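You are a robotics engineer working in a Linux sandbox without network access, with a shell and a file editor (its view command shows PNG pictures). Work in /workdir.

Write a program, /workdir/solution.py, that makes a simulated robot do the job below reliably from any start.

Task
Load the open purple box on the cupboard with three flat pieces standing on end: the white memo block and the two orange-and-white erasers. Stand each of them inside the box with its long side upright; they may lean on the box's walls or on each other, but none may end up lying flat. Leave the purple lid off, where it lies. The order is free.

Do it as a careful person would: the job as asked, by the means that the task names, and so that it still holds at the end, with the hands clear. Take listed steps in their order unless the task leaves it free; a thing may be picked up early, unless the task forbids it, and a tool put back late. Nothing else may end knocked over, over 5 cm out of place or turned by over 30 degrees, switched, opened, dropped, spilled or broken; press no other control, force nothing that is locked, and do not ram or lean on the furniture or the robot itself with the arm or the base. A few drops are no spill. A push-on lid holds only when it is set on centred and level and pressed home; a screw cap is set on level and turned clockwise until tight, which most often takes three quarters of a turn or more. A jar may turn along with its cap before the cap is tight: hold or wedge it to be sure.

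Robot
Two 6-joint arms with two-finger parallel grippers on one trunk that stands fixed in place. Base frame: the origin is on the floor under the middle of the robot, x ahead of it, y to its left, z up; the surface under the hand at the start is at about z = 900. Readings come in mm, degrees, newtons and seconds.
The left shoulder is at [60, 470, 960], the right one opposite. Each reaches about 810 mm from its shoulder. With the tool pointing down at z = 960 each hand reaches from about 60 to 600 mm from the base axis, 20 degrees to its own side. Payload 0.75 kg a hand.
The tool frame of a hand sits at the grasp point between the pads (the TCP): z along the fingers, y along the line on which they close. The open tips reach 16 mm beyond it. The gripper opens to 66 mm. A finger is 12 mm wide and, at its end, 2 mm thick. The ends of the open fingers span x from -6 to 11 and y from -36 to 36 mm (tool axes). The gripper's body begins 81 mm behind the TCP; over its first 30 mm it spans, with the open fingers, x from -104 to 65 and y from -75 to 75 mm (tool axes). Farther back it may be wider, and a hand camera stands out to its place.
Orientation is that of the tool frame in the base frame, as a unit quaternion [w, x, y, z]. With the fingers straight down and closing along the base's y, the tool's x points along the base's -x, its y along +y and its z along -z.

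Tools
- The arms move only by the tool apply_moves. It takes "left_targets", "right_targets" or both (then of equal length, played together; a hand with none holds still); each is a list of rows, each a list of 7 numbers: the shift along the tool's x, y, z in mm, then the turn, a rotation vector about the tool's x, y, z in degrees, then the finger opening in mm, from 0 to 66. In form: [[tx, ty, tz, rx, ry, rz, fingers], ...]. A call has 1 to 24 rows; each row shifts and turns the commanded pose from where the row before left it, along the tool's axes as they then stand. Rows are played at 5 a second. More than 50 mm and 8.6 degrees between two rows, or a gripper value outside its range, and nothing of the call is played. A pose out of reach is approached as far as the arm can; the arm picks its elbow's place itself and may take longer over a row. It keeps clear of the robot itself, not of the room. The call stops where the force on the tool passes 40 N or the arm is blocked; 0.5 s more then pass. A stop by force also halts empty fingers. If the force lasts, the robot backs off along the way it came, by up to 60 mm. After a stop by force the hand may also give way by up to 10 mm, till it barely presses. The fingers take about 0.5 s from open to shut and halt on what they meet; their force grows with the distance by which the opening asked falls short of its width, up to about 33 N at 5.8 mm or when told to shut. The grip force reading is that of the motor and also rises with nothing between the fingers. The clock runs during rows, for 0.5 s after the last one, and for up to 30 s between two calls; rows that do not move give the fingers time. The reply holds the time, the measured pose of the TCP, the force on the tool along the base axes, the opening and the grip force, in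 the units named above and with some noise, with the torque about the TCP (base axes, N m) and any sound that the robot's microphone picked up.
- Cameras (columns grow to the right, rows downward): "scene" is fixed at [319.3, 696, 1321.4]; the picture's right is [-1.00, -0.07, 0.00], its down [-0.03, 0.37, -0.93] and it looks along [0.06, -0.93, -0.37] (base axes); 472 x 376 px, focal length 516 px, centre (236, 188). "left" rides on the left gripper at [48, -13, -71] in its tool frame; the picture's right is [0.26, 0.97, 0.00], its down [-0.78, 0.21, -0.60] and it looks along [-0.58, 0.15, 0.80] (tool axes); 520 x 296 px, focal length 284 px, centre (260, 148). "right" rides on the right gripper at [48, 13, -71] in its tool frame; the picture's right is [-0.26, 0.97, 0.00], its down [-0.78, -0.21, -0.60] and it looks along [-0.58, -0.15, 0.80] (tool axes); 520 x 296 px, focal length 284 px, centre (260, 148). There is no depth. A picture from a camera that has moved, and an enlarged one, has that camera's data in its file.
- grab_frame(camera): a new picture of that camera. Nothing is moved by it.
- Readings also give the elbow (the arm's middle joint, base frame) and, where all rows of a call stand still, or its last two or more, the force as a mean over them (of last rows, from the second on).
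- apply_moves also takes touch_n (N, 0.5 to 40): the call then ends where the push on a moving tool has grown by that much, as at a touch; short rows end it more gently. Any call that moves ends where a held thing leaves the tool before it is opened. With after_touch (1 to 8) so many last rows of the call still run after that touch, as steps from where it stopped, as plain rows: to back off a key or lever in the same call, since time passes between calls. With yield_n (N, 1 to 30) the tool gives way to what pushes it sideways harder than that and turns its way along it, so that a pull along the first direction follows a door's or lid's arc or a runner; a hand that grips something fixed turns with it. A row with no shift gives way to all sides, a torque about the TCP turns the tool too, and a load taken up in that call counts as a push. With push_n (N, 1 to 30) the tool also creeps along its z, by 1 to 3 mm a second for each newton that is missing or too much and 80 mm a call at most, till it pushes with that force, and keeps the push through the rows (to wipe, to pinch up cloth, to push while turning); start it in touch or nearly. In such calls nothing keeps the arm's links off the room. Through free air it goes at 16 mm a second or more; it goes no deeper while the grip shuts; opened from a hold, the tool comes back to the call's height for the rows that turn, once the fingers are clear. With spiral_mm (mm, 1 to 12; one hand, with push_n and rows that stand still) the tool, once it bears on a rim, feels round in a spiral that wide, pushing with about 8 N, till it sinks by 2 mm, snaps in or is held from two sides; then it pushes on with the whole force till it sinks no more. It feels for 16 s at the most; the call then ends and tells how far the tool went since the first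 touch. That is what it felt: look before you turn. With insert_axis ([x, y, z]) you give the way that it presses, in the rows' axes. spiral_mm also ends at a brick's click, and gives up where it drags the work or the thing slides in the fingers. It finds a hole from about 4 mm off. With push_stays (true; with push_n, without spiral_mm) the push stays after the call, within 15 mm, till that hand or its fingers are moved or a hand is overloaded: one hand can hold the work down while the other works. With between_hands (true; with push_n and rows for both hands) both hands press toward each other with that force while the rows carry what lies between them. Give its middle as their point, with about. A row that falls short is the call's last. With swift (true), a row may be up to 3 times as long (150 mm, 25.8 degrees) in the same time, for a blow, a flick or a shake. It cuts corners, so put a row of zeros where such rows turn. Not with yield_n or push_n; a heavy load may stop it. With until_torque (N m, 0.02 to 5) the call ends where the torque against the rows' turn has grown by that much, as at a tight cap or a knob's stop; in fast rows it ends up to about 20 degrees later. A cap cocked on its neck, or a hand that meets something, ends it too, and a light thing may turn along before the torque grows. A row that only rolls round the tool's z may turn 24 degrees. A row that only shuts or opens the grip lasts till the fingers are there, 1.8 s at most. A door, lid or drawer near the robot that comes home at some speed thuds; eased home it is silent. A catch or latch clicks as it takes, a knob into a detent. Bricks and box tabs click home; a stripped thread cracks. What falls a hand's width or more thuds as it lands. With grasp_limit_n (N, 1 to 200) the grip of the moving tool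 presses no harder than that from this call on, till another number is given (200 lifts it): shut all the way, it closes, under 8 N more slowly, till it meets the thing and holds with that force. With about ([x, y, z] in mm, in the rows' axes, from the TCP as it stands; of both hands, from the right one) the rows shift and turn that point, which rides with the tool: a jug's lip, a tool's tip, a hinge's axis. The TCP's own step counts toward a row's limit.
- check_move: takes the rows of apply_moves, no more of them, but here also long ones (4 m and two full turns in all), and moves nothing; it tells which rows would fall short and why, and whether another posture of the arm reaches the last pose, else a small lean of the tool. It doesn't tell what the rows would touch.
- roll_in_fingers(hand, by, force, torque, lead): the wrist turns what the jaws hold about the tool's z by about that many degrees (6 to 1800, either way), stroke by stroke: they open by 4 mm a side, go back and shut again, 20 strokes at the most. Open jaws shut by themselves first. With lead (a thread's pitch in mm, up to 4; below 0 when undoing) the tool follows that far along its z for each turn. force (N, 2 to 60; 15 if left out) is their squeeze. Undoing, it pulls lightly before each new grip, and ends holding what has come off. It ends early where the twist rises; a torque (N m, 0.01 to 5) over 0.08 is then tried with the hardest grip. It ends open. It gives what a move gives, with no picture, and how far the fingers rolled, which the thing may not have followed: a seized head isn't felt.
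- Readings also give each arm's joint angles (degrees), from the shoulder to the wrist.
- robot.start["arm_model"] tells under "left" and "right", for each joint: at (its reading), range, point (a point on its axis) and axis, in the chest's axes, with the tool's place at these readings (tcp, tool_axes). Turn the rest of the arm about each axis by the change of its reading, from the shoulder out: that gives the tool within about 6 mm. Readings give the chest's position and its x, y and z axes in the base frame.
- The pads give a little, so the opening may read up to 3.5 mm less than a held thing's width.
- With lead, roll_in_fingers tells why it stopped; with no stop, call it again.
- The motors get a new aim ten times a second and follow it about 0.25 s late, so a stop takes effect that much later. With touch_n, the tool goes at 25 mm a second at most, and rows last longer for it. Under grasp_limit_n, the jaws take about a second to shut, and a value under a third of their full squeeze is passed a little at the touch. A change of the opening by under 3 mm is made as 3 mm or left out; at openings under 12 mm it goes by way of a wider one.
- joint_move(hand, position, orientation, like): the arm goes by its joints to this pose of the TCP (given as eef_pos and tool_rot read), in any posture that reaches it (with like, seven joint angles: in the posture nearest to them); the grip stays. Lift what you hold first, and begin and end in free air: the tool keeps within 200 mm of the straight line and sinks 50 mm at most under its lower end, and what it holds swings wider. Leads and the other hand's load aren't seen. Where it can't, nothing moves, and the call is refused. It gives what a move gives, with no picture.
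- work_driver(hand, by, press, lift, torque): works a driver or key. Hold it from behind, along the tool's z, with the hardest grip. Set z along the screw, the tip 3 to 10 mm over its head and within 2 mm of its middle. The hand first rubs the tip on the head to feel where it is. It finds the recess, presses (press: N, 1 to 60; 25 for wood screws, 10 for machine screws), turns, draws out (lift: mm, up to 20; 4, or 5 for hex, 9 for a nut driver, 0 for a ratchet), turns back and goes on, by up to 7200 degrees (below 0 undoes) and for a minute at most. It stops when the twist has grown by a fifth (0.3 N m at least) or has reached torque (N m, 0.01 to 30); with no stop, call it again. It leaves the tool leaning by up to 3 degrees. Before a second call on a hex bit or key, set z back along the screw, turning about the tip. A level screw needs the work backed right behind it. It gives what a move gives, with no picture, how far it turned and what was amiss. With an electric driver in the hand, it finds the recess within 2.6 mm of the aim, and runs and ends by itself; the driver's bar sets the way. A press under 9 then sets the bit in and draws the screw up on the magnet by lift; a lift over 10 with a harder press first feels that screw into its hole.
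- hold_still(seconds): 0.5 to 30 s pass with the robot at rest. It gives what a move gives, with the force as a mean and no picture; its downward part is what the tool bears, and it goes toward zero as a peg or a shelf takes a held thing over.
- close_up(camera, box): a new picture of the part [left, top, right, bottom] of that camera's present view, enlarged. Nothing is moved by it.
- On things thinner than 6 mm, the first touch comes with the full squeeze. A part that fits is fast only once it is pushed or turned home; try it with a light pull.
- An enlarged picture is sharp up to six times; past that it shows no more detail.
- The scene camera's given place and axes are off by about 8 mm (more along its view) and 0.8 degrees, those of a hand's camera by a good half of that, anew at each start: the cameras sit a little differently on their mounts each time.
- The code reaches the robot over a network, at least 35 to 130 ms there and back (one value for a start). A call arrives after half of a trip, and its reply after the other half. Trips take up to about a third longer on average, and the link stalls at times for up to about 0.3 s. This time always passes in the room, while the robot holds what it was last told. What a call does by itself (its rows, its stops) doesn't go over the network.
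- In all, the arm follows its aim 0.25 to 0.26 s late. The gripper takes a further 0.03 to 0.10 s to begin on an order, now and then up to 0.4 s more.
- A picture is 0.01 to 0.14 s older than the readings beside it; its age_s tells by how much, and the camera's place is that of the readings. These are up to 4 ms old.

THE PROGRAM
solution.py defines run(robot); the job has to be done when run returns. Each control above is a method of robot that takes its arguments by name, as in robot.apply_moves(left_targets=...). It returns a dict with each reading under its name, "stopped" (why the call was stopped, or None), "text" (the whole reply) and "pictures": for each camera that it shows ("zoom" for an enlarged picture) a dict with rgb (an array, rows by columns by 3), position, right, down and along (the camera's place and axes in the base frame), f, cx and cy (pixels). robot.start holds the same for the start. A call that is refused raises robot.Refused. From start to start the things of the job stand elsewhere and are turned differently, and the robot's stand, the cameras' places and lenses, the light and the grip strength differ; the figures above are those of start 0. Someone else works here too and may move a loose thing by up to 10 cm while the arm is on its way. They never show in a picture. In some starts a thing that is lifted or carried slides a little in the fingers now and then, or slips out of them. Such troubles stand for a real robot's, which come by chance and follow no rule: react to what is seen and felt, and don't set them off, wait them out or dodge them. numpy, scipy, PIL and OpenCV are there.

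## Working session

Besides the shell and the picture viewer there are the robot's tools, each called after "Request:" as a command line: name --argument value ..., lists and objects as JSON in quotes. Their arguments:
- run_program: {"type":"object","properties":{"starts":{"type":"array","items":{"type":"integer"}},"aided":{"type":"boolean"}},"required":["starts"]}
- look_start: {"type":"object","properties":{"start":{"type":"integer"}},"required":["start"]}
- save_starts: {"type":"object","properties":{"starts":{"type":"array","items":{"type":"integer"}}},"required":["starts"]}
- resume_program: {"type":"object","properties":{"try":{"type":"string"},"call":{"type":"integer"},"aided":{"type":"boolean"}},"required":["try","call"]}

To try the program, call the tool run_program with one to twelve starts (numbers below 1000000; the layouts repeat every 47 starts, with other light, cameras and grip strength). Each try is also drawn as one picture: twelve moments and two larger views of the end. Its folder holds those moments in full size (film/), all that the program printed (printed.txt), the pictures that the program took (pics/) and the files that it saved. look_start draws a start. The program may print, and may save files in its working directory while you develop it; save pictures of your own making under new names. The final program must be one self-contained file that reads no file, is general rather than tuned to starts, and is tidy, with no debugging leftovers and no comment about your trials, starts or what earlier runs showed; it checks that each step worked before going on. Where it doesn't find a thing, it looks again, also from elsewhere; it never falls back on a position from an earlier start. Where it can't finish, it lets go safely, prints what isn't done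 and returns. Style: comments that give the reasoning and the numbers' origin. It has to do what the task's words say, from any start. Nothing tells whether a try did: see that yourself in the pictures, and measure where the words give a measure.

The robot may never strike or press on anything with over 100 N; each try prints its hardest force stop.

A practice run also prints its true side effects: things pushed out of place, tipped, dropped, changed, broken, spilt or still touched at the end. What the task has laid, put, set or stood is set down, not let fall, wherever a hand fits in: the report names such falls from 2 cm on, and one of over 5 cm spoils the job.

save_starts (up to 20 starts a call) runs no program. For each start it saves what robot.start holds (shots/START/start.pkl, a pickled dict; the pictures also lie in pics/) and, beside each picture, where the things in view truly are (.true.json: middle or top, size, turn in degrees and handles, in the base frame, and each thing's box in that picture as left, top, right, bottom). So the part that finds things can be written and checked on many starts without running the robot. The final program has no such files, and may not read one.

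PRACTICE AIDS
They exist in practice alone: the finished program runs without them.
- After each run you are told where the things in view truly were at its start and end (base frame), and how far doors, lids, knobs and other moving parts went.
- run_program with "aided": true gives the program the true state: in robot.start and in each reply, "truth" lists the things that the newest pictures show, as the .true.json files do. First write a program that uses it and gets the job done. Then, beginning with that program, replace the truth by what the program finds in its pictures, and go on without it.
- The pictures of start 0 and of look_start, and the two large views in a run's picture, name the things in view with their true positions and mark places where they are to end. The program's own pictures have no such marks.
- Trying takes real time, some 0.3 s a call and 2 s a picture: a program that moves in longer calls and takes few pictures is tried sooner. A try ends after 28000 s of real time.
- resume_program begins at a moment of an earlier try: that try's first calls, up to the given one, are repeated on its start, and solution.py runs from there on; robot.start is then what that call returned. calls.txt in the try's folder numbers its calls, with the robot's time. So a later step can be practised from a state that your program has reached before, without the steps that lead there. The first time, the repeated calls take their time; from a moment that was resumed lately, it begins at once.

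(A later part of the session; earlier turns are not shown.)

```bash
cd /workdir; cat src/f_plan.py
```

```text
# ----------------------------------------------------------------------------------- planning

def edge_points(corners, spacing):
    """Points along the twelve edges of a solid whose eight corners are in cuboid()'s order."""
    pairs = [(i, i | bit) for i in range(8) for bit in (1, 2, 4) if not i & bit]
    return np.vstack([np.linspace(corners[i], corners[j], int(np.linalg.norm(corners[i] - corners[j]) / spacing) + 2)
                      for i, j in pairs])


# The gripper's body, the hand camera and the bracket opposite it, as boxes in the tool frame:
# from the robot's description and the scene camera's pictures.
BODY = np.vstack([edge_points(cuboid(np.subtract(high, low)) + np.add(high, low) / 2, 15) for low, high in [
    ((-40, -75, -140), (40, 75, -81)), ((-25, -64, -81), (25, 64, -50)),
    ((35, -32, -100), (65, 32, -60)), ((-108, -25, -120), (-40, 25, -96))]])
FLAT_THINGS = 15        # the body keeps above whatever lies flat on the cupboard


def distance_to(points, thing):
    """How far points are from a thing, below 0 inside it; the box counts with its walls only."""
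    own = np.abs(carry(inverse(thing.pose), points))
    beyond = own - thing.kind.size / 2
    if thing.kind is BOX:
        corner = beyond[:, :2] + BOX_CORNER
        outside = np.linalg.norm(np.maximum(corner, 0), axis=1) + np.minimum(corner.max(1), 0) - BOX_CORNER
        beyond = np.c_[np.abs(outside + BOX_WALL / 2) - BOX_WALL / 2, beyond[:, 2]]
    return np.linalg.norm(np.maximum(beyond, 0), axis=1) + np.minimum(beyond.max(1), 0)


def lies_in(box, place):
    return np.abs(carry(inverse(box.pose), place[:3, 3])[:2]).max() < BOX.size[0] / 2


@functools.cache
def hand_points(opening):
    return np.vstack([BODY, *(edge_points(finger(side, opening)[:8], 4) for side in (-1, 1))])


def clearance(tools, opening, things, load=None):
    """The least room that the hand at these poses has, in mm; the body must leave 4 mm more.
    load is (kind, pose in the tool frame) of what it holds."""
    points = hand_points(opening)
    if load:
        points = np.vstack([points, carry(load[1], edge_points(cuboid(load[0].size), 4))])
    allowance = np.tile(np.where(np.arange(len(points)) < len(BODY), 4, 0), len(tools))
    points = np.vstack([carry(tool, points) for tool in tools])
    room = [points[allowance > 0, 2].min() - TABLE - FLAT_THINGS]
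    return min(room + [(distance_to(points, thing) - allowance).min() for thing in things])


def cheapest(plans):
    return min((plan for plan in plans if plan), key=lambda plan: plan.cost, default=None)


def way_through(*poses):
    return [poses[0]] + [way for start, end in zip(poses, poses[1:]) for way in between(start, end, 10, 10)]


def grasp_frame(kind, end, tilt):
    """The tool in the frame of a lying piece.  end (1 or -1) is the side along x that will be its
    foot; the fingers point that way and pinch the other end."""
    s, c = np.sin(tilt * DEG), np.cos(tilt * DEG)
    # The tip's edge runs from (x, z) = (-1, 16) to (8.9, 16).  Its second corner stays 1.5 mm over
    # the cupboard, and 21 mm at most under the piece's top.  Its first reaches so far along the piece,
    # and will be just below the box's rim with an eraser, and above the erasers with the memo block.
    height, bite = max(1.5, kind.size[2] - 21), 17 if kind is MEMO else 14
    place = (end * (bite - kind.size[0] / 2 - 16 * s - c), 0, height + 16 * c + 8.9 * s - kind.size[2] / 2)
    return tool_pose(place, 0 if end > 0 else 180, tilt)


def open_for(kind):
    return min(WIDE, kind.size[1] + 16)


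def release_for(kind):
    return min(WIDE, kind.size[1] + 8)


def strain(joints):
    """A cost for postures that are hard to steer: a stretched elbow or a straight wrist."""
    return max(0, 45 - joints[2]) / 8 + max(0, 14 - abs(joints[4])) / 4


# The way to a piece on the cupboard and back: tool poses from which it is seen, just over it,
# round it, and clear of everything with it.
Pick = namedtuple("Pick", "arm end tilt look over grasp lifted cost")


def plan_pick(arm, kind, place, end, tilt, things, margin=1):
    grasp = place @ grasp_frame(kind, end, tilt)
    over = shifted(grasp, (0, 0, kind.size[2] + 6) - 8 * grasp[:3, 2] * (1, 1, 0))
    joints = [arm.solve(tool, 5 + 7 * margin) for tool in (grasp, over)]
    if joints[0] is None or joints[1] is None:
        return None
    # The camera is underneath and sees the piece best from farther back along the fingers.
    look = arm.within_reach(shifted(grasp, (0, 0, 10) - 70 * grasp[:3, 2]))
    lifted = arm.within_reach(shifted(over, (0, 0, 100)))
    if look is None or lifted is None or np.linalg.norm((look - over)[:2, 3]) > 75:
        return None
    room = min(clearance(way_through(lifted, look, over, grasp), open_for(kind), things),
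               clearance(way_through(over, lifted), kind.size[1], things, (kind, inverse(grasp) @ place)))
    if room < 1.5 + 2 * margin:
        return None
    return Pick(arm, end, tilt, look, over, grasp, lifted, strain(joints[1]) + arm.doubt(grasp) + max(0, 10 - room) / 4)


Stand = namedtuple("Stand", "place heading cost")


def stands(kind, end, box, others):
    """Places in the box for a piece.  It stands by itself, but is safest as far ahead as there is
    room, with a wall or a neighbour right behind it."""
    floor = carry(box.pose, np.array([0, 0, BOX_FLOOR - BOX.size[2] / 2]))
    ahead = np.arange(-38, 55.)
    found = []
    # An eraser topples at 7.6 degrees and the memo block at 9.8; any error had best be to the wall.
    for skew, lean in itertools.product(range(0, 360, 5), (0, 2 if kind is MEMO else 3.5)):
        heading = wrapped(bearing(box.pose[:, 0]) + skew)
        if abs(heading) > 95:
            continue
        place, axes = upright(kind, end, heading, lean), rot_z(heading)
        points = carry(place, edge_points(cuboid(kind.size), 8))
        for aside in ((-12, -6, 0, 6, 12) if kind is MEMO else (-36, -29, -22, -18, -9, 0, 9, 18, 22, 29, 36)):
            shifts = floor + axes[:, 1] * aside + axes[:, 0] * ahead[:, None]
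            moved = (points + shifts[:, None]).reshape(-1, 3)
            room = np.min([distance_to(moved, thing) for thing in [box] + others], 0).reshape(len(ahead), -1).min(1)
            inside = np.abs(carry(inverse(box.pose), shifts)[:, :2]).max(1) < BOX.size[0] / 2
            free = inside & (room > 4)
            # Square to a wall is best; an eraser keeps to one side to leave room for the other.
            cost = abs(wrapped(skew, 90)) / 25 + abs(abs(aside) - (0 if kind is MEMO else 18)) / 6 + (lean == 0)
            for last in np.flatnonzero(free[:-1] & ~free[1:]):
                for at in [last] if lean else itertools.takewhile(lambda at: free[at], range(last, -1, -6)):
                    # An eraser in the near half would be in the way of the memo block.
                    hinders = 0 if kind is MEMO else max(0, 5 - ahead[at]) / 5
                    found.append(Stand(shifted(place, shifts[at]), heading, cost + hinders - ahead[at] / 15))
    return found


# The way into the box: tool poses short of it, with the piece's foot over the rim, with the piece
# set down, and risen off it.
Put = namedtuple("Put", "arm stand ready entry down off cost")


def cramp(room):
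    """A cost for passing so near to the box or what is in it."""
    return max(0, 9 - room) / 2


def plan_put(arm, kind, hold, stand, things, margin=1):
    down, bend = stand.place @ inverse(hold), 5 + 7 * margin
    joints = arm.solve(down, bend)
    if joints is None:
        return None
    forward = rot_z(stand.heading)[:, 0]
    rise = np.array([0, 0, BOX.size[2] - BOX_FLOOR + 13])
    # The fingers leave upwards: should one brush the piece, it does not pull it over.
    off = arm.within_reach(shifted(down, (0, 0, 22)), bend)
    ready = arm.within_reach(shifted(down, rise + (0, 0, 20) - 75 * forward))
    # Coming down at a slant keeps the piece off the far wall and asks less reach of the arm.
    for setback in (12, 24, 36, 48) if off is not None and ready is not None else ():
        entry = shifted(down, rise - setback * forward)
        way = way_through(ready, entry, down)
        if any(arm.solve(tool, bend) is None for tool in way):
            continue
        room = clearance(way_through(down, off, entry), release_for(kind), things)
        if min(room, clearance(way, kind.size[1], things, (kind, hold))) < 1 + 1.5 * margin:
            return None
        return Put(arm, stand, ready, entry, down, off, stand.cost + strain(joints) + arm.doubt(down) + cramp(room))
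    return None


def best_put(arm, kind, hold, options, things):
    """The cheapest way into the box; those that promise most are checked first."""
    ranked, tool = [], inverse(hold)
    for stand in options:
        joints = arm.solve(stand.place @ tool, 12)
        if joints is not None:
            ranked.append((stand.cost + strain(joints), stand))
    best = None
    for least, stand in sorted(ranked, key=lambda entry: entry[0]):
        to_beat = best.cost - .3 if best else np.inf
        if least > to_beat:
            break
        # The room at the end of the way is quick to work out, and rules out most of them.
        room = clearance([stand.place @ tool], release_for(kind), things)
        if room > 1 and least + cramp(room) < to_beat:
            best = cheapest([best, plan_put(arm, kind, hold, stand, things)])
    return best


# The fingertips at a piece that they can't grasp: hooked behind it, or else pressed on its top.
Touch = namedtuple("Touch", "arm opening tool hooked cost")


def touches(arm, piece):
    """The Touches that the arm can reach."""
    size, middle = piece.kind.size, piece.pose[:3, 3]

    def tips_at(heading, tilt, ahead, height):
        """The lower corner of the fingertips so far ahead of the middle and above the cupboard."""
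        frame = tool_pose(middle + rot_z(heading) @ (ahead, 0, height - size[2] / 2), heading, tilt)
        return frame @ pose(place=(-8.9, 0, -16))

    found = []
    for tilt in (10, 20, 30, 35, 40, 45):
        # Hooked tips pass 4 mm over the wood.  The fingers' undersides, which taper by 11 degrees,
        # meet the piece's upper edge; the wider they are spread, the less it can turn.
        behind = 5 + (size[2] - 4) * np.tan((tilt + 11) * DEG)
        for side, spread in itertools.product(range(4), (.7, .35)):
            tool = tips_at(bearing(piece.pose[:, 0]) + 90 * side, tilt, size[side % 2] / 2 + behind, 4)
            found.append(Touch(arm, spread * size[1 - side % 2], tool, True, tilt / 20 - 2 * spread))
    # Pressed tips grip little better than the wood, so they slide off if they start near the edge.
    # Leant by 45 degrees they do not grip at all, so 40 is a last resort.
    for tilt, aside, ahead in itertools.product((10, 20, 30, 35, 40), (0, -25, 25, -50, 50), (.25, 0, -.25)):
        tool = tips_at(bearing(middle - arm.shoulder) + aside, tilt, ahead * size[1], size[2])
        found.append(Touch(arm, size[1] / 3, tool, False, 4 - 4 * ahead + abs(aside) / 50 + (tilt > 35)))
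    postures = [(touch, arm.solve(shifted(touch.tool, (0, 0, 15)), 10)) for touch in found]
    return [touch._replace(cost=touch.cost + strain(joints) + arm.doubt(touch.tool))
            for touch, joints in postures if joints is not None]


# A stroke that slides a piece along the cupboard: tool poses from which it is seen, over the
# stroke, at its start and end, and clear of everything; and where the piece is expected then.
Draw = namedtuple("Draw", "arm opening look over start finish clear place cost")


def plan_draw(touch, piece, shift, things, chart):
    arm, opening, start, hooked, cost = touch
    forward = rot_z(bearing(start[:, 2]))[:, 0]
    # Friction keeps a piece on hooked fingers that pull up to some 25 degrees askew.
    askew = abs(wrapped(bearing(-shift) - bearing(forward))) if hooked else 0
    tips = carry(start, np.vstack([finger(side, opening)[:4] for side in (-1, 1)]))
    if askew > 25 or (hooked and not chart.is_bare(np.vstack([tips, tips + shift]))):
        return None
    over, finish = shifted(start, (0, 0, piece.kind.size[2] + 2)), shifted(start, shift)
    look = arm.within_reach(pose(start[:3, :3], piece.pose[:3, 3] - 75 * forward + (0, 0, 75)))
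    clear = arm.within_reach(shifted(finish, (0, 0, 90)), 12)
    if look is None or clear is None or any(arm.solve(tool, 10) is None for tool in (over, finish)):
        return None
    room = clearance(way_through(look, over, start, finish, clear), opening, things)
    if room < 3:
        return None
    # Sent 7 mm too deep, the arm presses with as many newtons, and the piece follows half the way.
    press = (0, 0, 0 if hooked else -7)
    return Draw(arm, opening, look, over, shifted(start, press), shifted(finish, press), clear,
                shifted(piece.pose, shift if hooked else shift / 2), cost + askew / 30 + max(0, 10 - room) / 4)


# Taking a piece up, and laying it down again where there is a direct way from.
Relay = namedtuple("Relay", "pick lay cost")


class Options:
    """Ways to bring one piece into the box, or nearer to that, as things now are."""

    def __init__(self, arms, piece, box, things):
        self.arms, self.piece, self.kind, self.things = arms, piece, piece.kind, things
        standing = [thing for thing in things if thing.standing]
        places = stands(self.kind, 1, box, standing)       # the hand's way is the same for either end
        self.put = functools.cache(lambda arm, tilt: best_put(
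            arm, self.kind, inverse(grasp_frame(self.kind, 1, tilt)), places, [box] + standing))

    def pick(self, place, arm, end, tilt):
        return plan_pick(arm, self.kind, place, end, tilt, self.things)

    def any_picks(self, place):
        """All grasps at place, the easiest first."""
        picks = [self.pick(place, *grasp) for grasp in itertools.product(self.arms, (1, -1), range(0, 50, 5))]
        return sorted(filter(None, picks), key=lambda pick: pick.cost + abs(pick.tilt - 20) / 20)

    def onward(self, arm, tilt):
        """The cost of standing the piece in the box with this grasp; infinite if it can't be done."""
        put = self.put(arm, tilt)
        if put is None:
            return np.inf
        # A piece that sags in the fingers is held as if it had been taken with more tilt.
        sagged = self.put(arm, tilt + 10)
        return .7 * put.cost + .3 * (sagged.cost if sagged else put.cost + 8) + abs(tilt - 33) / 10

    def direct(self, place):
        """The best grasp at place with which the same arm can stand the piece in the box."""
        picks = [self.pick(place, *grasp) for grasp in itertools.product(self.arms, (1, -1), range(20, 50, 5))]
        plans = [pick._replace(cost=pick.cost + self.onward(pick.arm, pick.tilt)) for pick in picks if pick]
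        return cheapest(plan for plan in plans if plan.cost < np.inf)

    def relay(self, chart):
        """The best Relay, or None."""
        picks = self.any_picks(self.piece.pose)
        onward = [(self.onward(arm, tilt), (arm, end, tilt))
                  for arm, end, tilt in itertools.product(self.arms, (1, -1), (25, 30, 35, 40))]
        onward = sorted((entry for entry in onward if entry[0] < np.inf), key=lambda entry: entry[0])
        if not picks or not onward:
            return None
        spots = np.array(list(itertools.product(*(np.arange(low, high, 30) for low, high in AREA.T))))
        efforts = np.linalg.norm(spots - self.piece.pose[:2, 3], axis=1) / 200
        best, least = None, np.inf
        for index, yaw in itertools.product(np.argsort(efforts), range(0, 360, 20)):
            if efforts[index] + picks[0].cost + onward[0][0] >= least:
                break
            place = lying(self.kind, *spots[index], yaw)
            if not chart.has_room(self.kind, place):
                continue
            lays = ((pick, self.pick(place, pick.arm, pick.end, pick.tilt)) for pick in picks[:8])
            pick, lay = next((pair for pair in lays if pair[1]), (None, None))
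            for cost, grasp in onward if lay else []:
                cost += efforts[index] + pick.cost + lay.cost
                again = cost < least and self.pick(place, *grasp)
                if again and cost + again.cost < least:
                    least = cost + again.cost
                    best = Relay(pick, lay, least)
        return best

    def draw(self, chart):
        """The best way to draw the piece towards where it can be grasped, or None."""
        piece, stuck = self.piece, not self.any_picks(self.piece.pose)
        ways = sorted((touch for arm in self.arms for touch in touches(arm, piece)), key=lambda touch: touch.cost)
        outline, best = carry(piece.pose, cuboid(self.kind.size + 12)), None
        edges = carry(piece.pose, edge_points(cuboid(self.kind.size), 6))
        for angle in np.arange(0, 360, 22.5):
            for distance in range(40, 170, 20):
                shift = rot_z(bearing(piece.pose[:, 0]) + angle)[:, 0] * distance
                swept = (edges + np.linspace(shift / 4, shift, 8)[:, None]).reshape(-1, 3)
                if (not chart.is_bare(np.vstack([outline, outline + shift]))
                        or min(distance_to(swept, thing).min() for thing in self.things) < 5):
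                    break
                onward, extra = self.direct(shifted(piece.pose, shift)), distance / 60
                if stuck and not onward:        # from there it will have to be laid elsewhere first
                    onward, extra = cheapest(self.any_picks(shifted(piece.pose, shift))), extra + 6
                for touch in ways if onward else []:
                    if best and touch.cost + onward.cost + extra > best.cost:
                        break
                    plan = plan_draw(touch, piece, shift, self.things, chart)
                    best = cheapest([best, plan and plan._replace(cost=plan.cost + onward.cost + extra)])
        return best
```

```bash
cd /workdir; cat src/a_head.py src/b_shapes.py src/d_arm.py
```

```text
"""Stand the memo block and the two erasers on end in the open purple box.

A piece that lies flat is pinched across its width near one end, with the hand leaning towards
the other end.  Rolled over by half a turn and leant a little further, the same grasp holds the
piece upright, and the fingers stay above the box's rim while it is set down.

The joint readings are off by some degrees, so each arm is first calibrated by looking at the box
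from several postures, and every grasp and placing is aimed from a fresh, close picture.

Lengths are in mm and angles in degrees.  A pose is a 4 x 4 matrix, in the base frame unless its
name or description says otherwise.
"""
import functools
import itertools
from collections import namedtuple

import cv2
import numpy as np
from scipy.spatial.transform import Rotation

TABLE = 900.0           # height of the cupboard's top, from the robot's description
AREA = np.array([(250, -400), (800, 450)])      # corners of what the arms can reach at that height
DEG = np.pi / 180


class Trouble(Exception):
    """A step did not work; the message says what was seen or felt."""


class Overload(Trouble):
    """A move was stopped by the force reading."""


# ----------------------------------------------------------------------------------- geometry

def rot_y(angle):
    c, s = np.cos(angle * DEG), np.sin(angle * DEG)
    return np.array([[c, 0, s], [0, 1, 0], [-s, 0, c]])


def rot_z(angle):
    c, s = np.cos(angle * DEG), np.sin(angle * DEG)
    return np.array([[c, -s, 0], [s, c, 0], [0, 0, 1]])


def turn(vector):
    return Rotation.from_rotvec(vector, degrees=True).as_matrix()


def turn_vector(rotation):
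    return Rotation.from_matrix(rotation).as_rotvec(degrees=True)


def pose(rotation=np.eye(3), place=(0, 0, 0)):
    matrix = np.eye(4)
    matrix[:3, :3], matrix[:3, 3] = rotation, place
    return matrix


def inverse(frame):
    return pose(frame[:3, :3].T, -frame[:3, :3].T @ frame[:3, 3])


def carry(frame, points):
    """Points given in the frame, in the axes that the frame itself is given in."""
    return points @ frame[:3, :3].T + frame[:3, 3]


def shifted(frame, shift):
    return pose(frame[:3, :3], frame[:3, 3] + shift)


def nudged(frame, change):
    """The frame shifted by change[:3] and turned about its own origin by change[3:]."""
    return pose(turn(change[3:]) @ frame[:3, :3], frame[:3, 3] + change[:3])


def difference(frame, start):
    """The change that nudges start onto frame."""
    return np.r_[frame[:3, 3] - start[:3, 3], turn_vector(frame[:3, :3] @ start[:3, :3].T)]


def both_blocks(rotation):
    """Turns a change (shift and turn) into other axes."""
    return np.kron(np.eye(2), rotation)


def bearing(vector):
    return np.arctan2(vector[1], vector[0]) / DEG


def wrapped(angle, period=360):
    return (angle + period / 2) % period - period / 2


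def ramp(value, zero, one):
    return np.clip((value - zero) / (one - zero), 0, 1)


def tool_pose(place, heading, tilt, roll=0):
    """Fingers down, then leant by tilt to point along heading; the camera is underneath at
    roll 0 and on top at roll 180."""
    return pose(rot_z(heading) @ rot_y(180 - tilt) @ rot_z(roll), place)


# ------------------------------------------------------------------------------------- shapes
# Sizes were measured by fitting these models to enlarged pictures.  The frame of a thing sits in
# its middle, with x along its length and z across its thickness (the box's: upwards).

def rounded_rectangle(width, depth, radius, steps=4):
    arc = np.linspace(0, np.pi / 2, steps)
    corners = [(1, 1), (-1, 1), (-1, -1), (1, -1)]
    return np.vstack([np.c_[x * (width / 2 - radius) + radius * np.cos(arc + i * np.pi / 2),
                            y * (depth / 2 - radius) + radius * np.sin(arc + i * np.pi / 2)]
                      for i, (x, y) in enumerate(corners)])


def layers(*rings):
    """Corner points of a solid from (outline, height) pairs."""
    return np.vstack([np.c_[ring, np.full(len(ring), height)] for ring, height in rings])


def cuboid(size):
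    return np.array(list(itertools.product((-.5, .5), repeat=3))) * size


def rounded_cuboid(size, radius):
    length, width, thickness = size
    rings = []
    for end, angle in itertools.product((-1, 1), (0, 45 * DEG, 90 * DEG)):
        inset = radius * (1 - np.cos(angle))
        rings.append((rounded_rectangle(length - 2 * inset, width - 2 * inset, radius - inset + .01, 3),
                      end * (thickness / 2 - radius + radius * np.sin(angle))))
    return layers(*rings)


# size: the bounding box; hull: corner points; colour: of the hull's outline;
# symmetry: the turn about z after which it looks the same; sleeve: a band round it, or None.
Kind = namedtuple("Kind", "name size hull colour symmetry sleeve")
Sleeve = namedtuple("Sleeve", "section start end")

BOX_WALL, BOX_FLOOR, BOX_CORNER = 3.0, 4.0, 7.7
BOX = Kind("box", np.array([100, 102, 58.5]),
           layers((rounded_rectangle(100, 102, BOX_CORNER), 29.25), (rounded_rectangle(100, 102, BOX_CORNER), -24.35),
                  (rounded_rectangle(97.1, 99.1, 6.2), -27.8), (rounded_rectangle(90.2, 92.2, 2.8), -29.25)),
           "purple", 180, None)
MEMO = Kind("memo block", np.array([82, 58, 14.2]), cuboid([82, 58, 14.2]), "white", 180, None)
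ERASER = Kind("eraser", np.array([61.6, 22, 11.6]), rounded_cuboid([61.6, 21.6, 11.2], 1.5), "white", 360,
              Sleeve(np.array([(11, 5.8), (-11, 5.8), (-11, -5.8), (11, -5.8)]), -29.3, 8.3))
# A dropped piece may come to rest on its narrow side.
MEMO_ON_EDGE = MEMO._replace(size=MEMO.size[[0, 2, 1]], hull=MEMO.hull[:, [0, 2, 1]])
ERASER_ON_EDGE = ERASER._replace(size=ERASER.size[[0, 2, 1]], hull=ERASER.hull[:, [0, 2, 1]],
                                 sleeve=ERASER.sleeve._replace(section=ERASER.sleeve.section[::-1, ::-1]))


def lying(kind, x, y, yaw):
    return pose(rot_z(yaw), (x, y, TABLE + kind.size[2] / 2))


def upright(kind, end, heading, lean):
    """A piece on its foot at the origin, the face it lay on towards heading and leaning that way."""
    rotation = rot_z(heading) @ rot_y(lean) @ rot_y(90) @ np.diag([1, -1, -1]) @ rot_z(0 if end > 0 else 180)
    return pose(rotation, (0, 0, -(kind.hull @ rotation[2]).min()))


def is_upright(place):
    return abs(place[2, 0]) > np.cos(25 * DEG)


def resting(kind, end, x, y, yaw):
    """On the cupboard: flat if end is 0, or else on that end, its upper face turned to the robot."""
    return shifted(upright(kind, end, wrapped(yaw, 180), 0), (x, y, TABLE)) if end else lying(kind, x, y, yaw)


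def finger(side, opening):
    """Corner points of a finger in the tool frame, as the hand camera shows it: a wedge."""
    sections = [(16, (-1.05, 8.9), (0, 1.8)), (-30, (-17.2, 18.1), (4.3, 21.9)),
                (-50, (-24.2, 22.1), (6.2, 30.6))]
    return np.array([(x, side * (opening / 2 + y), z) for z, xs, ys in sections for x in xs for y in ys])


# ---------------------------------------------------------------------------------------- arm

# Links and joint ranges from robot.start["arm_model"].  The joints are waist, shoulder, elbow,
# forearm roll, wrist pitch and wrist roll, with the signs made alike for both arms.
UPPER_ARM, FOREARM, HAND = np.array([59.55, 0, 300]), 300.0, 200.0
LOWEST = np.array([-175, -104, 2, -175, 5, -175])      # the wrist is kept bent one way, so it never flips
HIGHEST = np.array([175, 70, 178, 175, 126, 175])
STRAIGHT = np.arctan2(UPPER_ARM[0], UPPER_ARM[2]) / DEG       # the elbow's angle at full stretch
STRETCHED = 55                                                # under this, friction can read as over 30 N
WIDE = 66.0                                                   # the fingers' full opening


def friction_lag(reach):
    """Measured less commanded angle of each joint after it has risen, and after it has fallen, as
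    measured on these arms; the shoulder's grows with the wrist's level distance from it."""
    return (np.array([-.16, .002 * reach - .7, -.05, -.25, -.2, -.4]),
            np.array([.16, .0045 * reach + .25, .85, .25, .4, .15]))


def between(start, end, step, angle):
    """Poses along the straight way from start (left out) to end."""
    change = difference(end, start)
    count = int(max(np.linalg.norm(change[:3]) / step, np.linalg.norm(change[3:]) / angle)) + 1
    return [nudged(start, change * (i + 1) / count) for i in range(count)]


class Arm:
    """One arm with its camera.  Poses going in and out are true ones, as far as calibrated."""

    def __init__(self, robot, name):
        self.robot, self.name = robot, name
        self.side = 1 if name == "left" else -1
        self.signs = np.array([-self.side, 1, 1, -self.side, 1, -self.side])
        self.shoulder = np.add(robot.start["chest position"], robot.start["arm_model"][name]["point"][1])
        # What calibration finds: joint offsets, the shoulder's shift, the tool's shift and turn.
        self.errors = np.zeros(15)
        self.lag_errors = np.zeros((2, 6))
        self.read(robot.start)
        self.assume(self.joints)
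        self.opening = WIDE
        self.reported_mount = inverse(self.chain(self.joints)[0]) @ camera_frame(robot.start["pictures"][name])
        self.mount = self.reported_mount
        self.calibrated = False
        self.failed = []          # poses at which the handling went wrong

    # kinematics

    def chain(self, joints):
        """The tool's pose, and how it changes with each joint (6 x 6), for an ideal arm."""
        waist = rot_z(joints[0])
        upper = waist @ rot_y(joints[1])
        fore = upper @ rot_y(joints[2])
        rolled = fore @ rot_z(joints[3])
        hand = rolled @ rot_y(joints[4]) @ rot_z(joints[5])
        elbow = self.shoulder + upper @ UPPER_ARM
        wrist = elbow + fore[:, 2] * FOREARM
        tip = wrist + hand[:, 2] * HAND
        axes = np.array([waist[:, 2], waist[:, 1], waist[:, 1], fore[:, 2], rolled[:, 1], hand[:, 2]])
        pivots = np.array([self.shoulder, self.shoulder, elbow, wrist, wrist, wrist])
        return pose(hand, tip), np.c_[np.cross(axes, tip - pivots) * DEG, axes].T

    def tool(self, joints=None):
        """The true pose of the tool at these readings, or now."""
        ideal = self.chain((self.joints if joints is None else joints) + self.errors[:6])[0]
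        return shifted(ideal, self.errors[6:9]) @ nudged(np.eye(4), self.errors[9:])

    def solve(self, target, bend=8):
        """The readings at which the tool is at target, with the elbow bent by at least so much and
        the other joints off their stops; None if there are none."""
        ideal = shifted(target @ inverse(nudged(np.eye(4), self.errors[9:])), -self.errors[6:9])
        wrist = ideal[:3, 3] - HAND * ideal[:3, 2] - self.shoulder
        upper = np.linalg.norm(UPPER_ARM)
        cosine = (wrist @ wrist - upper ** 2 - FOREARM ** 2) / (2 * upper * FOREARM)
        if not -1 < cosine < np.cos(bend * DEG):
            return None
        elbow = np.arccos(cosine)
        shoulder = (np.arctan2(np.hypot(*wrist[:2]), wrist[2])
                    - np.arctan2(FOREARM * np.sin(elbow), upper + FOREARM * cosine))
        hand = (rot_z(bearing(wrist)) @ rot_y((shoulder + elbow) / DEG)).T @ ideal[:3, :3]
        joints = np.array([bearing(wrist), shoulder / DEG - STRAIGHT, elbow / DEG + STRAIGHT, bearing(hand[:, 2]),
                           np.arccos(np.clip(hand[2, 2], -1, 1)) / DEG, bearing(hand[2] * [-1, 1, 1])])
        joints = wrapped(joints - self.errors[:6])
        return joints if (joints > LOWEST + 2).all() and (joints < HIGHEST - 2).all() else None

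    def inward(self, tool):
        """The level direction from the wrist to the shoulder."""
        return -rot_z(bearing(tool[:3, 3] - HAND * tool[:3, 2] - self.shoulder))[:, 0]

    def within_reach(self, target, bend=20):
        """Target, drawn towards the shoulder as far as it takes to reach it; or None."""
        poses = (shifted(target, self.inward(target) * distance) for distance in range(0, 200, 3))
        return next((near for near in poses if self.solve(near, bend) is not None), None)

    def doubt(self, tool):
        """A cost for going where something has gone wrong before."""
        return 3 * sum(np.linalg.norm(difference(tool, other)) < 20 for other in self.failed)

    def refined(self, joints, reported):
        """Joint readings come to .1 degree, a millimetre at the tool; its pose tells more."""
        ideal, slope = self.chain(joints)
        weights = np.array([10, 10, 10, 8, 8, 8])
        slope, miss = slope * weights[:, None], difference(reported, ideal) * weights
        return joints + np.linalg.solve(slope.T @ slope + 100 * np.eye(6), slope.T @ miss)

    # moving

    def read(self, reply):
        w, x, y, z = reply[self.name + "_tool_rot"]
        reported = pose(Rotation.from_quat([x, y, z, w]).as_matrix(), reply[self.name + "_eef_pos"])
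        self.joints = self.refined(np.delete(reply[self.name + "_joint angles"], 2) * self.signs, reported)
        self.width = reply[self.name + "_opening"]

    def assume(self, command):
        """Notes the joint angles that the robot is taken to be commanding; rows count from there."""
        self.command, self.aim = command, self.chain(command)[0]

    def take(self, reply):
        """Reads the reply to a move.  After a stop the robot commands a pose that it has measured."""
        self.read(reply)
        if reply["stopped"]:
            self.assume(self.joints)
            raise (Overload if "force" in reply["stopped"] else Trouble)(f"the {self.name} arm {reply['stopped']}")

    def expected_lag(self, joints):
        reach = (rot_y(joints[1]) @ (UPPER_ARM + rot_y(joints[2])[:, 2] * FOREARM))[0]
        return np.array(friction_lag(reach)) + self.lag_errors

    def send(self, commands, **options):
        """Plays commanded joint angles as rows, split to stay under the limits of a row."""
        poses, rows = [self.chain(self.command)[0]], []
        for command in commands:
            poses += between(poses[-1], self.chain(command)[0], 45, 8)
        for target in poses[1:]:
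            # Rows count to a tenth only, so what is rounded off is carried over to the next.
            step = inverse(self.aim) @ target
            row = np.r_[step[:3, 3], turn_vector(step[:3, :3])].round(1)
            self.aim = self.aim @ pose(turn(row[3:]), row[:3])
            rows.append([*row.tolist(), self.opening])
        self.command = commands[-1]
        for first in range(0, len(rows), 24):
            self.take(self.robot.apply_moves(**{self.name + "_targets": rows[first:first + 24]}, **options))

    def lead(self, path, free=False):
        """Takes the joints through path, each command leading by the joint's friction lag, and returns
        the last of these.  If the hand ends free of any touch, what it is left short of improves them."""
        lag, last, commands = self.joints - self.command, self.joints, []
        runs = np.zeros(6)        # how far each joint has gone since it last turned back
        for joints in path:
            change = np.where(np.abs(joints - last) > .02, joints - last, 0)
            ahead = np.select([change > 0, change < 0], self.expected_lag(joints), lag)
            if not commands:
                commands.append(last - lag - .8 * (ahead - lag))     # take up the slack first
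            commands.append(joints - ahead)
            runs = np.where(change * runs < 0, change, runs + change)
            lag, last = ahead, joints
        self.send(commands)
        if free:
            # A Kalman step.  The robot's own aim scatters from move to move by .35 mm and .12
            # degrees, which is a degree at a stretched elbow; a lag is known to .35 degrees.
            driven = np.flatnonzero(np.abs(runs) > .25)
            scatter = (np.linalg.inv(self.chain(self.joints)[1]) * np.repeat([.35, .12], 3))[driven]
            gain = np.linalg.inv(np.eye(len(driven)) + scatter @ scatter.T / .35 ** 2)
            self.lag_errors[(runs[driven] < 0).astype(int), driven] += gain @ (self.joints - last)[driven]
            self.lag_errors = np.clip(self.lag_errors, -1, 1)
        return lag

    def lift(self, joints):
        """To a degree above both these joints and the present ones, at shoulder and elbow."""
        change = np.minimum(self.joints - joints, 0)[1:3] - 1
        return self.lead([joints + np.r_[0, change, 0, -change.sum(), 0]])

    def inch(self, path):
        """Goes on along path after a stop.  While the arm is stretched, shoulder and elbow first
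        both rise and then both sink at each step, so that their friction reads as some 10 N only."""
        path = path[np.argmin(np.abs(path - self.joints).sum(1)):]
        # The arm has sagged since the robot took its new command; a lift shows where that lies.
        lag = self.lift(self.joints)
        self.assume(self.joints - lag)
        for joints in path:
            if min(joints[2], self.joints[2]) < STRETCHED:
                self.lift(joints)
            self.lead([joints])
            if np.linalg.norm((self.tool() - self.tool(joints))[:3, 3]) > 25:
                raise Trouble(f"the {self.name} hand has met something")

    def follow(self, path, free=True):
        """Like lead.  But when a stretched elbow turns against the shoulder, their friction alone
        can read as the 40 N that stop a move, so such a stop is not taken for a collision at once."""
        for stops in itertools.count():
            try:
                return self.inch(path) if stops else self.lead(path, free)
            except Overload:
                if self.joints[2] > STRETCHED or stops == 3:
                    raise

    def move(self, target, step=15, free=True):
        """In a straight line, by step mm a row."""
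        if target is None or self.solve(target, 3) is None:
            raise Trouble(f"a pose is out of the {self.name} arm's reach")
        path = [self.solve(way, 3) for way in between(self.tool(), target, step, step / 3)]
        path = [joints for joints in path if joints is not None]
        if np.abs(np.diff([self.joints] + path, axis=0)).max() > 45:
            raise Trouble(f"the {self.name} arm would have to flip a joint on a straight way")
        self.follow(path, free)

    def settle(self, target, level, height):
        """Corrects until the readings put the tool within so many mm of target, level and in
        height; returns whether that came to less than three times as much."""
        for tries in itertools.count():
            left = np.linalg.norm((self.tool() - target)[:3, 3] / (level, level, height))
            if left < 1 + tries / 4 or tries == 5:
                return left < 3
            # The joints slide true only when all of them move, so each try takes a short run-up.
            self.move(shifted(target, 3 * self.inward(target) + (0, 0, 5)), 4)
            self.move(target, 4)

    def swing(self, joints):
        """By the joints, for long ways in free air."""
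        count = int(np.abs(joints - self.joints).max() / 5) + 2
        self.follow(np.linspace(self.joints, joints, count)[1:])

    def jump(self, joints):
        """The robot's own joint move, which also brings its command and ours back into step."""
        rising, falling = self.expected_lag(joints)
        command = joints - np.where(joints > self.joints, rising, falling)
        target = self.chain(command)[0]
        try:
            reply = self.robot.joint_move(
                hand=self.name, position=target[:3, 3].tolist(),
                orientation=np.roll(Rotation.from_matrix(target[:3, :3]).as_quat(), 1).tolist(),
                like=np.insert(command * self.signs, 2, 0).tolist())
            self.assume(command)
            self.take(reply)
            self.send([command])       # a still row lets the arm come to rest
        except (self.robot.Refused, Overload) as refusal:
            if isinstance(refusal, Overload) and self.joints[2] > STRETCHED:
                raise
            self.swing(joints)

    def rest(self):
        """Reads the arm afresh, once all has come to rest."""
        self.read(self.robot.hold_still(seconds=1))

    def grip(self, opening, **options):
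        self.opening = float(opening)
        self.send([self.command] * 3, **options)

    # seeing

    def picture(self, whole=None, around=None):
        """A new picture; given the whole view and pixels in it, an enlarged one of these."""
        if whole is None:
            shot = self.robot.grab_frame(camera=self.name)["pictures"][self.name]
        else:
            size = np.array(whole.hidden.shape[::-1])
            low, high = np.clip(around.min(0) - 6, 0, size), np.clip(around.max(0) + 6, 0, size)
            half = size / 2 * np.clip(((high - low) / size).max(), 1 / 6, 1)     # sharp up to six times
            middle = np.clip((low + high) / 2, half, size - half)
            box = np.r_[middle - half, middle + half].round(1).tolist()
            shot = self.robot.close_up(camera=self.name, box=box)["pictures"]["zoom"]
        picture = Picture(shot, None if whole is None else whole.cast)
        picture.joints = self.refined(self.joints, camera_frame(shot) @ inverse(self.reported_mount))
        picture.camera = self.tool(picture.joints) @ self.mount
        return picture

    def hide_fingers(self, picture):
        for side in (-1, 1):
            picture.hide(carry(inverse(self.mount), finger(side, self.width)))
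```

```bash
cd /workdir; cat src/e_world.py src/g_scout.py
```

```text
# -------------------------------------------------------------------------------- calibration

class Thing:
    """The box or a piece, with its pose as last seen."""

    def __init__(self, kind, place):
        self.kind, self.pose = kind, place
        self.spot = None          # its entry in the Survey, while it has not been moved
        self.standing = False     # stands in the box


# whiten: turns a miss of seen into standard deviations; spot: index of the (x, y, yaw) seen.
Sighting = namedtuple("Sighting", "arm joints kind seen whiten spot")


class Survey:
    """Least squares over all sightings for the arms' errors and the places of the things.
    That things lie level on the cupboard is what pins the arms' errors down."""

    # How large the errors are: joint offsets, the shoulder's shift, the tool's shift and turn.
    ERRORS = np.array([1.5, 1, 1, 3, 2.5, 3, 3, 3, 3, 1, 1, 1, .3, .3, .3])
    # What the model leaves unexplained in a sighting: mm along, and degrees about, the camera's axes.
    FLOOR = np.array([.5, .5, .8, .4, .4, .3])

    def __init__(self, arms):
        self.arms, self.sightings, self.spots, self.cost = arms, [], [], 0

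    def adjust(self, passes):
        """Gauss-Newton with Cauchy weights, so that one bad fit can't spoil the rest."""
        count = len(self.ERRORS)
        prior = np.r_[np.tile(self.ERRORS, 2), np.full(3 * len(self.spots), 1e3)] ** -2
        for _ in range(passes):
            errors = np.concatenate([arm.errors for arm in self.arms] + [np.zeros(3 * len(self.spots))])
            normal, pull, self.cost = np.diag(prior), -prior * errors, prior @ errors ** 2
            for arm, joints, kind, seen, whiten, spot in self.sightings:
                tool, place = arm.tool(joints), lying(kind, *self.spots[spot])
                camera = tool @ arm.mount
                miss = whiten @ difference(seen, inverse(camera) @ place)
                moves = np.c_[arm.chain(joints + arm.errors[:6])[1], np.eye(6)[:, :3], both_blocks(tool[:3, :3])]
                moves[:3] += np.cross(moves[3:].T, place[:3, 3] - tool[:3, 3]).T * DEG
                slope = whiten @ both_blocks(camera[:3, :3].T) @ np.c_[-moves, np.eye(6)[:, [0, 1, 5]]]
                index = np.r_[count * self.arms.index(arm) + np.arange(count), 2 * count + 3 * spot + np.arange(3)]
                trust = 1 / (1 + miss @ miss / 30)
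                normal[np.ix_(index, index)] += trust * slope.T @ slope
                pull[index] += trust * slope.T @ miss
                self.cost += 30 * np.log1p(miss @ miss / 30)
            change = np.linalg.solve(normal, pull)
            for arm, part in zip(self.arms, change[:2 * count].reshape(2, -1)):
                arm.errors = arm.errors + part
            self.spots = list(self.spots + change[2 * count:].reshape(-1, 3))

    def add(self, arm, picture, thing, fit):
        """Takes in a sighting and sets the thing's pose from it."""
        place, weight, turned = picture.camera @ fit.seen, fit.weight, np.eye(4)
        if thing.spot is not None:
            # The fit may have turned a symmetric thing round; the box is square to within its walls.
            off = self.spots[thing.spot][2] - bearing(place[:, 0])
            turned = pose(rot_z(off - wrapped(off, 90 if thing.kind is BOX else thing.kind.symmetry)))
        seen = fit.seen @ turned
        spread = np.linalg.inv(weight + 1e-4 * np.eye(6)) + np.diag(self.FLOOR ** 2)
        whiten = np.linalg.cholesky(np.linalg.inv(spread)).T
        before = [arm.errors for arm in self.arms], self.spots, self.cost
        for spot in (thing.spot, None):
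            if spot is None:
                thing.spot = len(self.spots)
                self.spots = self.spots + [np.r_[place[:2, 3], bearing((place @ turned)[:, 0])]]
            self.sightings.append(Sighting(arm, picture.joints, thing.kind, seen, whiten, thing.spot))
            self.adjust(3 if arm.calibrated else 8)
            if spot is None or self.cost < before[2] + 25:
                break
            # It does not square with the earlier ones, so the thing has been moved: a new spot.
            self.sightings.pop()
            for each, errors in zip(self.arms, before[0]):
                each.errors = errors
            self.spots = before[1]
        # Near this posture the picture is the better guide; the survey fills in what it leaves open.
        picture.camera = arm.tool(picture.joints) @ arm.mount
        expected = inverse(picture.camera) @ lying(thing.kind, *self.spots[thing.spot])
        leeway = np.diag((1.5 * self.FLOOR) ** -2)
        seen = nudged(expected, np.linalg.solve(weight + leeway, weight @ difference(seen, expected)))
        thing.pose = picture.camera @ seen @ (inverse(turned) if thing.kind is BOX else np.eye(4))


# ------------------------------------------------------------------ getting about and looking

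# Hand poses over the cupboard as (x, y towards the arm's own side, tilt): the usual ones, and more.
OVERLOOKS = [(450, 210, 55), (450, 60, 55), (420, 60, 30), (420, 210, 30), (420, 290, 40)]
MORE_OVERLOOKS = [(480, 0, 62), (480, 140, 62), (450, 280, 55), (380, 280, 25), (380, 140, 20), (380, 0, 20)]
# What to look for, as (kind, the end that it stands on or 0): pieces lying, and as a fall may leave them.
LYING = [(MEMO, 0), (ERASER, 0), (ERASER_ON_EDGE, 0)]
UPENDED = [(MEMO, 1), (MEMO_ON_EDGE, 0), (ERASER, 1), (ERASER, -1)]
HIGH = TABLE + 265      # the fingertips pass over the books, which are 235 mm tall


def level_spread(picture, across, height, tilt, yaw):
    """Covariance, in the camera's axes, of a pose known to so many mm and degrees in the room's."""
    axes = both_blocks(picture.camera[:3, :3].T)
    return axes @ np.diag([across, across, height, tilt, tilt, yaw]) ** 2 @ axes.T


def berth(arm):
    """The room to leave round things in free air: a swinging arm sags by a centimetre or so, and
    until it is calibrated its hand may be 2 cm from where it reads."""
    return 25 if arm.calibrated else 45


# A piece in the fingers: its pose in the tool frame, and the Pick by which it was taken.
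Load = namedtuple("Load", "arm piece hold pick")


class Scout:
    """Moves the hands through free air, and keeps track of where things are."""

    def __init__(self, robot):
        self.robot, self.arms = robot, [Arm(robot, "left"), Arm(robot, "right")]
        self.survey = Survey(self.arms)
        self.box, self.pieces, self.load, self.chart = None, [], None, None

    def things(self, but=None):
        """The box and the pieces that are at rest."""
        held = self.load and self.load.piece
        return [thing for thing in [self.box] + self.pieces if thing not in (None, but, held)]

    def standing(self):
        return [piece for piece in self.pieces if piece.standing]

    def load_of(self, arm):
        return self.load if self.load and self.load.arm is arm else None

    # getting about

    def travel(self, arm, target):
        """Swings to target, by way of higher poses where the direct swing would come too low."""
        if target is None or arm.solve(target) is None:
            raise Trouble(f"a pose is out of the {arm.name} arm's reach")
        load = self.load_of(arm)
        held = load and (load.piece.kind, load.hold)
        lowest = carry(load.hold, load.piece.kind.hull) if load else np.array([[0, 0, 20]])
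        # A load stays above the rim of the box, which may not be where it was last seen.
        floor = TABLE + (BOX.size[2] + 15 if load else 30)

        def clear(start, end):
            tools = [arm.tool(joints) for joints in np.linspace(start, end, 16)]
            return (min(carry(tool, lowest)[:, 2].min() for tool in tools) > floor
                    and clearance(tools, arm.opening, self.things(), held) > berth(arm))

        def raised(tool, height):
            high = arm.within_reach(shifted(tool, (0, 0, TABLE + height - tool[2, 3])), 28)
            return tool if high is None or tool[2, 3] > TABLE + height - 5 else high

        here = arm.tool()
        for height in (0, 160, 220, 280):
            first, last = raised(here, height), raised(target, height)
            if clear(arm.joints if first is here else arm.solve(first), arm.solve(last)):
                break
        if first is not here:
            arm.move(first, 30)
        (arm.swing if load else arm.jump)(arm.solve(last))
        if last is not target:
            arm.move(target, 30)

    def park(self, arm):
        """Before its own shoulder, high up and out of the other arm's way."""
        self.travel(arm, tool_pose((270, 380 * arm.side, HIGH), -20 * arm.side, 0))

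    def bring(self, arm, target):
        """Takes one arm to work, after the other has made room."""
        for other in self.arms:
            if other is not arm and other.tool()[1, 3] * other.side < 340:
                self.park(other)
        self.travel(arm, target)

    def working(self):
        """The calibrated arms, beginning with the one that is out over the cupboard."""
        return sorted((arm for arm in self.arms if arm.calibrated), key=lambda arm: arm.tool()[1, 3] * arm.side)

    def overlook(self, arm, x, y, tilt):
        """High over the cupboard, with the camera on top of the hand and looking down."""
        self.bring(arm, arm.within_reach(tool_pose((x, y * arm.side, HIGH), 0, tilt, 180)))

    def aimed(self, arm, target, aside, tilt, roll):
        """The nearest pose that shows target between the fingertips, the hand pointing aside from
        the line from the shoulder; None if it is out of reach."""
        frame = tool_pose((0, 0, 0), bearing(target - arm.shoulder) + aside, tilt, roll)
        camera = frame @ arm.mount
        beyond = max(thing.pose[1, 3] for thing in self.things()) + 200       # where the books may be
        for distance in range(210, 520, 15):
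            tool = shifted(frame, target - carry(camera, np.array([0, -.1, 1]) * distance))
            body = carry(tool, BODY)
            if (tool[2, 3] > TABLE + 125 and arm.solve(tool, 28) is not None
                    and clearance([tool], WIDE, self.things()) > berth(arm)
                    and (body[body[:, 1] > beyond, 2] > HIGH).all()):
                return tool
        return None

    # looking

    def view(self, arm, subject=None, whole=None, around=None):
        """A picture in which what is known to be in front of the subject is marked as hiding it."""
        picture, load = arm.picture(whole, around), self.load_of(arm)
        arm.hide_fingers(picture)
        if load and load.piece is subject:
            return picture
        if load:
            picture.hide(carry(inverse(arm.mount) @ load.hold, load.piece.kind.hull), 5)
        eye = inverse(picture.camera)
        for thing in self.things(subject) if arm.calibrated and subject else []:
            corners = carry(eye @ thing.pose, thing.kind.hull)
            nearer = np.linalg.norm((eye @ thing.pose)[:3, 3]) < np.linalg.norm((eye @ subject.pose)[:3, 3])
            if corners[:, 2].min() < 10 or not (nearer or lies_in(self.box, subject.pose)):
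                continue
            if thing is self.box:
                picture.hide(corners, window=corners[thing.kind.hull[:, 2] > 0])
            elif thing.standing:
                picture.hide(corners, 5)
        return picture

    def enlarged(self, arm, subject, whole, seen):
        return self.view(arm, subject, whole, whole.project(carry(seen, subject.kind.hull)))

    def measure(self, arm, whole, thing, guess, shown):
        """Fits a thing that rests on the cupboard near guess, in the whole view and then in an
        enlarged one, and takes it in.  At least the share shown of its outline must be in view."""
        height, tilt = (3, 1.5) if arm.calibrated else (15, 4)
        kind, spread = thing.kind, level_spread(whole, 20, height, tilt, 10)
        rough = fit_thing(whole, kind, inverse(whole.camera) @ guess, spread, 8)
        if not convincing(rough, .4, shown):
            return False
        close = self.enlarged(arm, thing, whole, rough.seen)
        # The box is 2 mm from square, which only an enlarged picture of most of it can tell.
        fit = best_fit(fit_thing(close, kind, rough.seen @ pose(rot_z(quarter)), spread, 3)
                       for quarter in ((0, 90) if kind is BOX and rough.shown > .6 else (0,)))
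        if not convincing(fit, .65 if arm.calibrated else .8, shown):
            return False
        place, before = close.camera @ fit.seen, thing.pose
        rise, slant = place[2, 3] - TABLE - kind.size[2] / 2, np.arccos(min(1, place[2, 2])) / DEG
        # Seen from above, the lid has the box's outline, but it lies 50 mm lower.
        level = (abs(rise) < 7 and slant < 6) if arm.calibrated else (abs(rise) < 25 and slant < 10)
        if level and (kind is BOX or not lies_in(self.box, place)):
            self.survey.add(arm, close, thing, fit)
        elif kind is not BOX and fit.match > .8 and -4 < carry(place, kind.hull)[:, 2].min() - TABLE < 18:
            thing.pose, thing.spot = place, None          # it stands on end, or rests on something flat
            thing.standing = lies_in(self.box, place) and is_upright(place)
        else:
            return False
        if thing is self.box:
            skew = bearing(thing.pose[:, 0]) - bearing(before[:, 0])
            change = thing.pose @ pose(rot_z(wrapped(skew, 90) - skew)) @ inverse(before)
            for piece in self.standing():
                piece.pose = change @ piece.pose
        return True

    def look(self, arm, thing, shown=.45):
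        """Looks for a thing where it was, and else as far round there as someone may have moved it."""
        whole, place = self.view(arm, thing), thing.pose[:2, 3]
        if arm.calibrated and self.measure(arm, whole, thing, thing.pose, shown):
            return True
        guesses = search(whole, thing.kind, place - 130, place + 130)
        if not arm.calibrated and thing is not self.box:
            # Such an arm sees all things out of place, and could take one eraser for the other.
            guesses = [guess for guess in guesses if np.linalg.norm(guess[:2, 3] - place) < 35]
        return any(self.measure(arm, whole, thing, guess, max(shown, .35))
                   for guess in guesses if not self.known(thing.kind, guess, but=thing))

    def find_box(self, arm):
        """Looks from high up for the box, which someone may have moved."""
        for view in OVERLOOKS + MORE_OVERLOOKS:
            self.overlook(arm, *view)
            if self.look(arm, self.box, shown=.3):
                return
        raise Trouble("the box is no longer to be seen")

    def known(self, kind, place, but=None):
        """Whether another thing of this name is known to be there."""
        return any(thing.kind.name == kind.name and np.linalg.norm((thing.pose - place)[:2, 3]) < 20
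                   for thing in self.things(but))

    def missing(self, kind):
        count = sum(thing.kind.name == kind.name for thing in [self.box] + self.pieces if thing)
        return count < (2 if kind.name == ERASER.name else 1)

    def discover(self, arm, wanted):
        """Takes in those of the wanted things that the camera shows and that are still missing."""
        picture = self.view(arm)
        for kind, end in wanted:
            for guess in search(picture, kind, *AREA, end) if self.missing(kind) else []:
                # Beyond the cupboard's edge, a patch of grey floor can pass for something tall and white.
                if self.known(kind, guess) or (wanted is UPENDED and not self.chart.is_on_top(guess)):
                    continue
                thing = Thing(kind, guess)
                if self.missing(kind) and self.measure(arm, picture, thing, guess, .7):
                    if kind is BOX:
                        self.box = thing
                    else:
                        self.pieces.append(thing)

    def sweep(self, arms, wanted, rounds=(OVERLOOKS, MORE_OVERLOOKS)):
        """Looks over the cupboard, from more and more places, until nothing wanted is missing."""
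        def complete():
            return not any(self.missing(kind) for kind, _ in wanted)

        for views, arm in itertools.product(rounds, arms):
            for view in views:
                if not complete():
                    self.overlook(arm, *view)
                    self.discover(arm, wanted)
        return complete()

    def make_chart(self):
        pictures = []
        for arm, view in itertools.product(self.working(), OVERLOOKS):
            self.overlook(arm, *view)
            picture = self.view(arm)
            for thing in self.things():
                picture.hide(carry(inverse(picture.camera) @ thing.pose, thing.kind.hull), 3)
            pictures.append(picture)
        self.chart = Chart(pictures)

    # calibrating

    def find_mount(self, arm):
        """The fingertips must show against something bright, so it goes on until two pictures agree."""
        mounts = []
        for view in ((400, 90, 35), (400, 10, 30), (450, 150, 25), (360, 50, 35), (480, 60, 30)):
            self.overlook(arm, *view)
            mount = fit_mount(arm.picture(), arm.reported_mount, arm.width)
            if mount is not None:
                arm.mount = mount
                if any(np.abs(difference(mount, other)).max() < .7 for other in mounts):
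                    return
                mounts.append(mount)

    def calibrate(self, arm):
        """Looks from postures (aside, tilt, roll) like those of the work to come: at the box, which
        is large and like nothing else, or at a piece if the arm gets much nearer to that."""
        good = 0
        for posture in [(20, 50, 180), (-25, 55, 180), (-45, 35, 180), (45, 35, 180), (0, 5, 0), (45, 10, 0),
                        (-45, 10, 0), (15, 65, 180), (-20, 20, 0), (25, 25, 0), (-12, 40, 180), (0, 60, 180)]:
            favour = 120 if good else 400       # by how many mm the box may be farther off than a piece
            views = [(self.aimed(arm, thing.pose[:3, 3], *posture), thing) for thing in self.things()]
            views = [(np.linalg.norm((tool - thing.pose)[:3, 3]) - favour * (thing is self.box), tool, thing)
                     for tool, thing in views if tool is not None]
            if views and good < 7:
                _, tool, thing = min(views, key=lambda view: view[0])
                self.bring(arm, tool)
                good += self.look(arm, thing)
        arm.calibrated = good >= 3
        for piece in self.pieces:       # the survey has shifted with what it has learnt
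            if piece.spot is not None:
                piece.pose = lying(piece.kind, *self.survey.spots[piece.spot])

    def get_bearings(self):
        """Finds the box, calibrates the arms (first the one that is nearer to it) and charts the top."""
        for arm in self.arms:
            # Straight up first: the hand may start among tall things.
            here = arm.tool()
            arm.move(arm.within_reach(shifted(here, (min(0, 290 - here[0, 3]), 0, max(0, HIGH - here[2, 3])))), 30)
        for arm in self.arms:
            self.park(arm)
        raw = [arm for arm in self.arms if not arm.calibrated]
        for arm in raw:
            self.find_mount(arm)
        if not self.sweep(self.arms[::-1], [(BOX, 0)]):
            raise Trouble("the box is nowhere to be seen")
        for arm in sorted(raw, key=lambda arm: np.linalg.norm(self.box.pose[:3, 3] - arm.shoulder)):
            self.calibrate(arm)
            self.sweep([arm] * arm.calibrated, LYING, [OVERLOOKS])
        if not self.working():
            raise Trouble("the cameras do not make out the box")
        self.make_chart()
```

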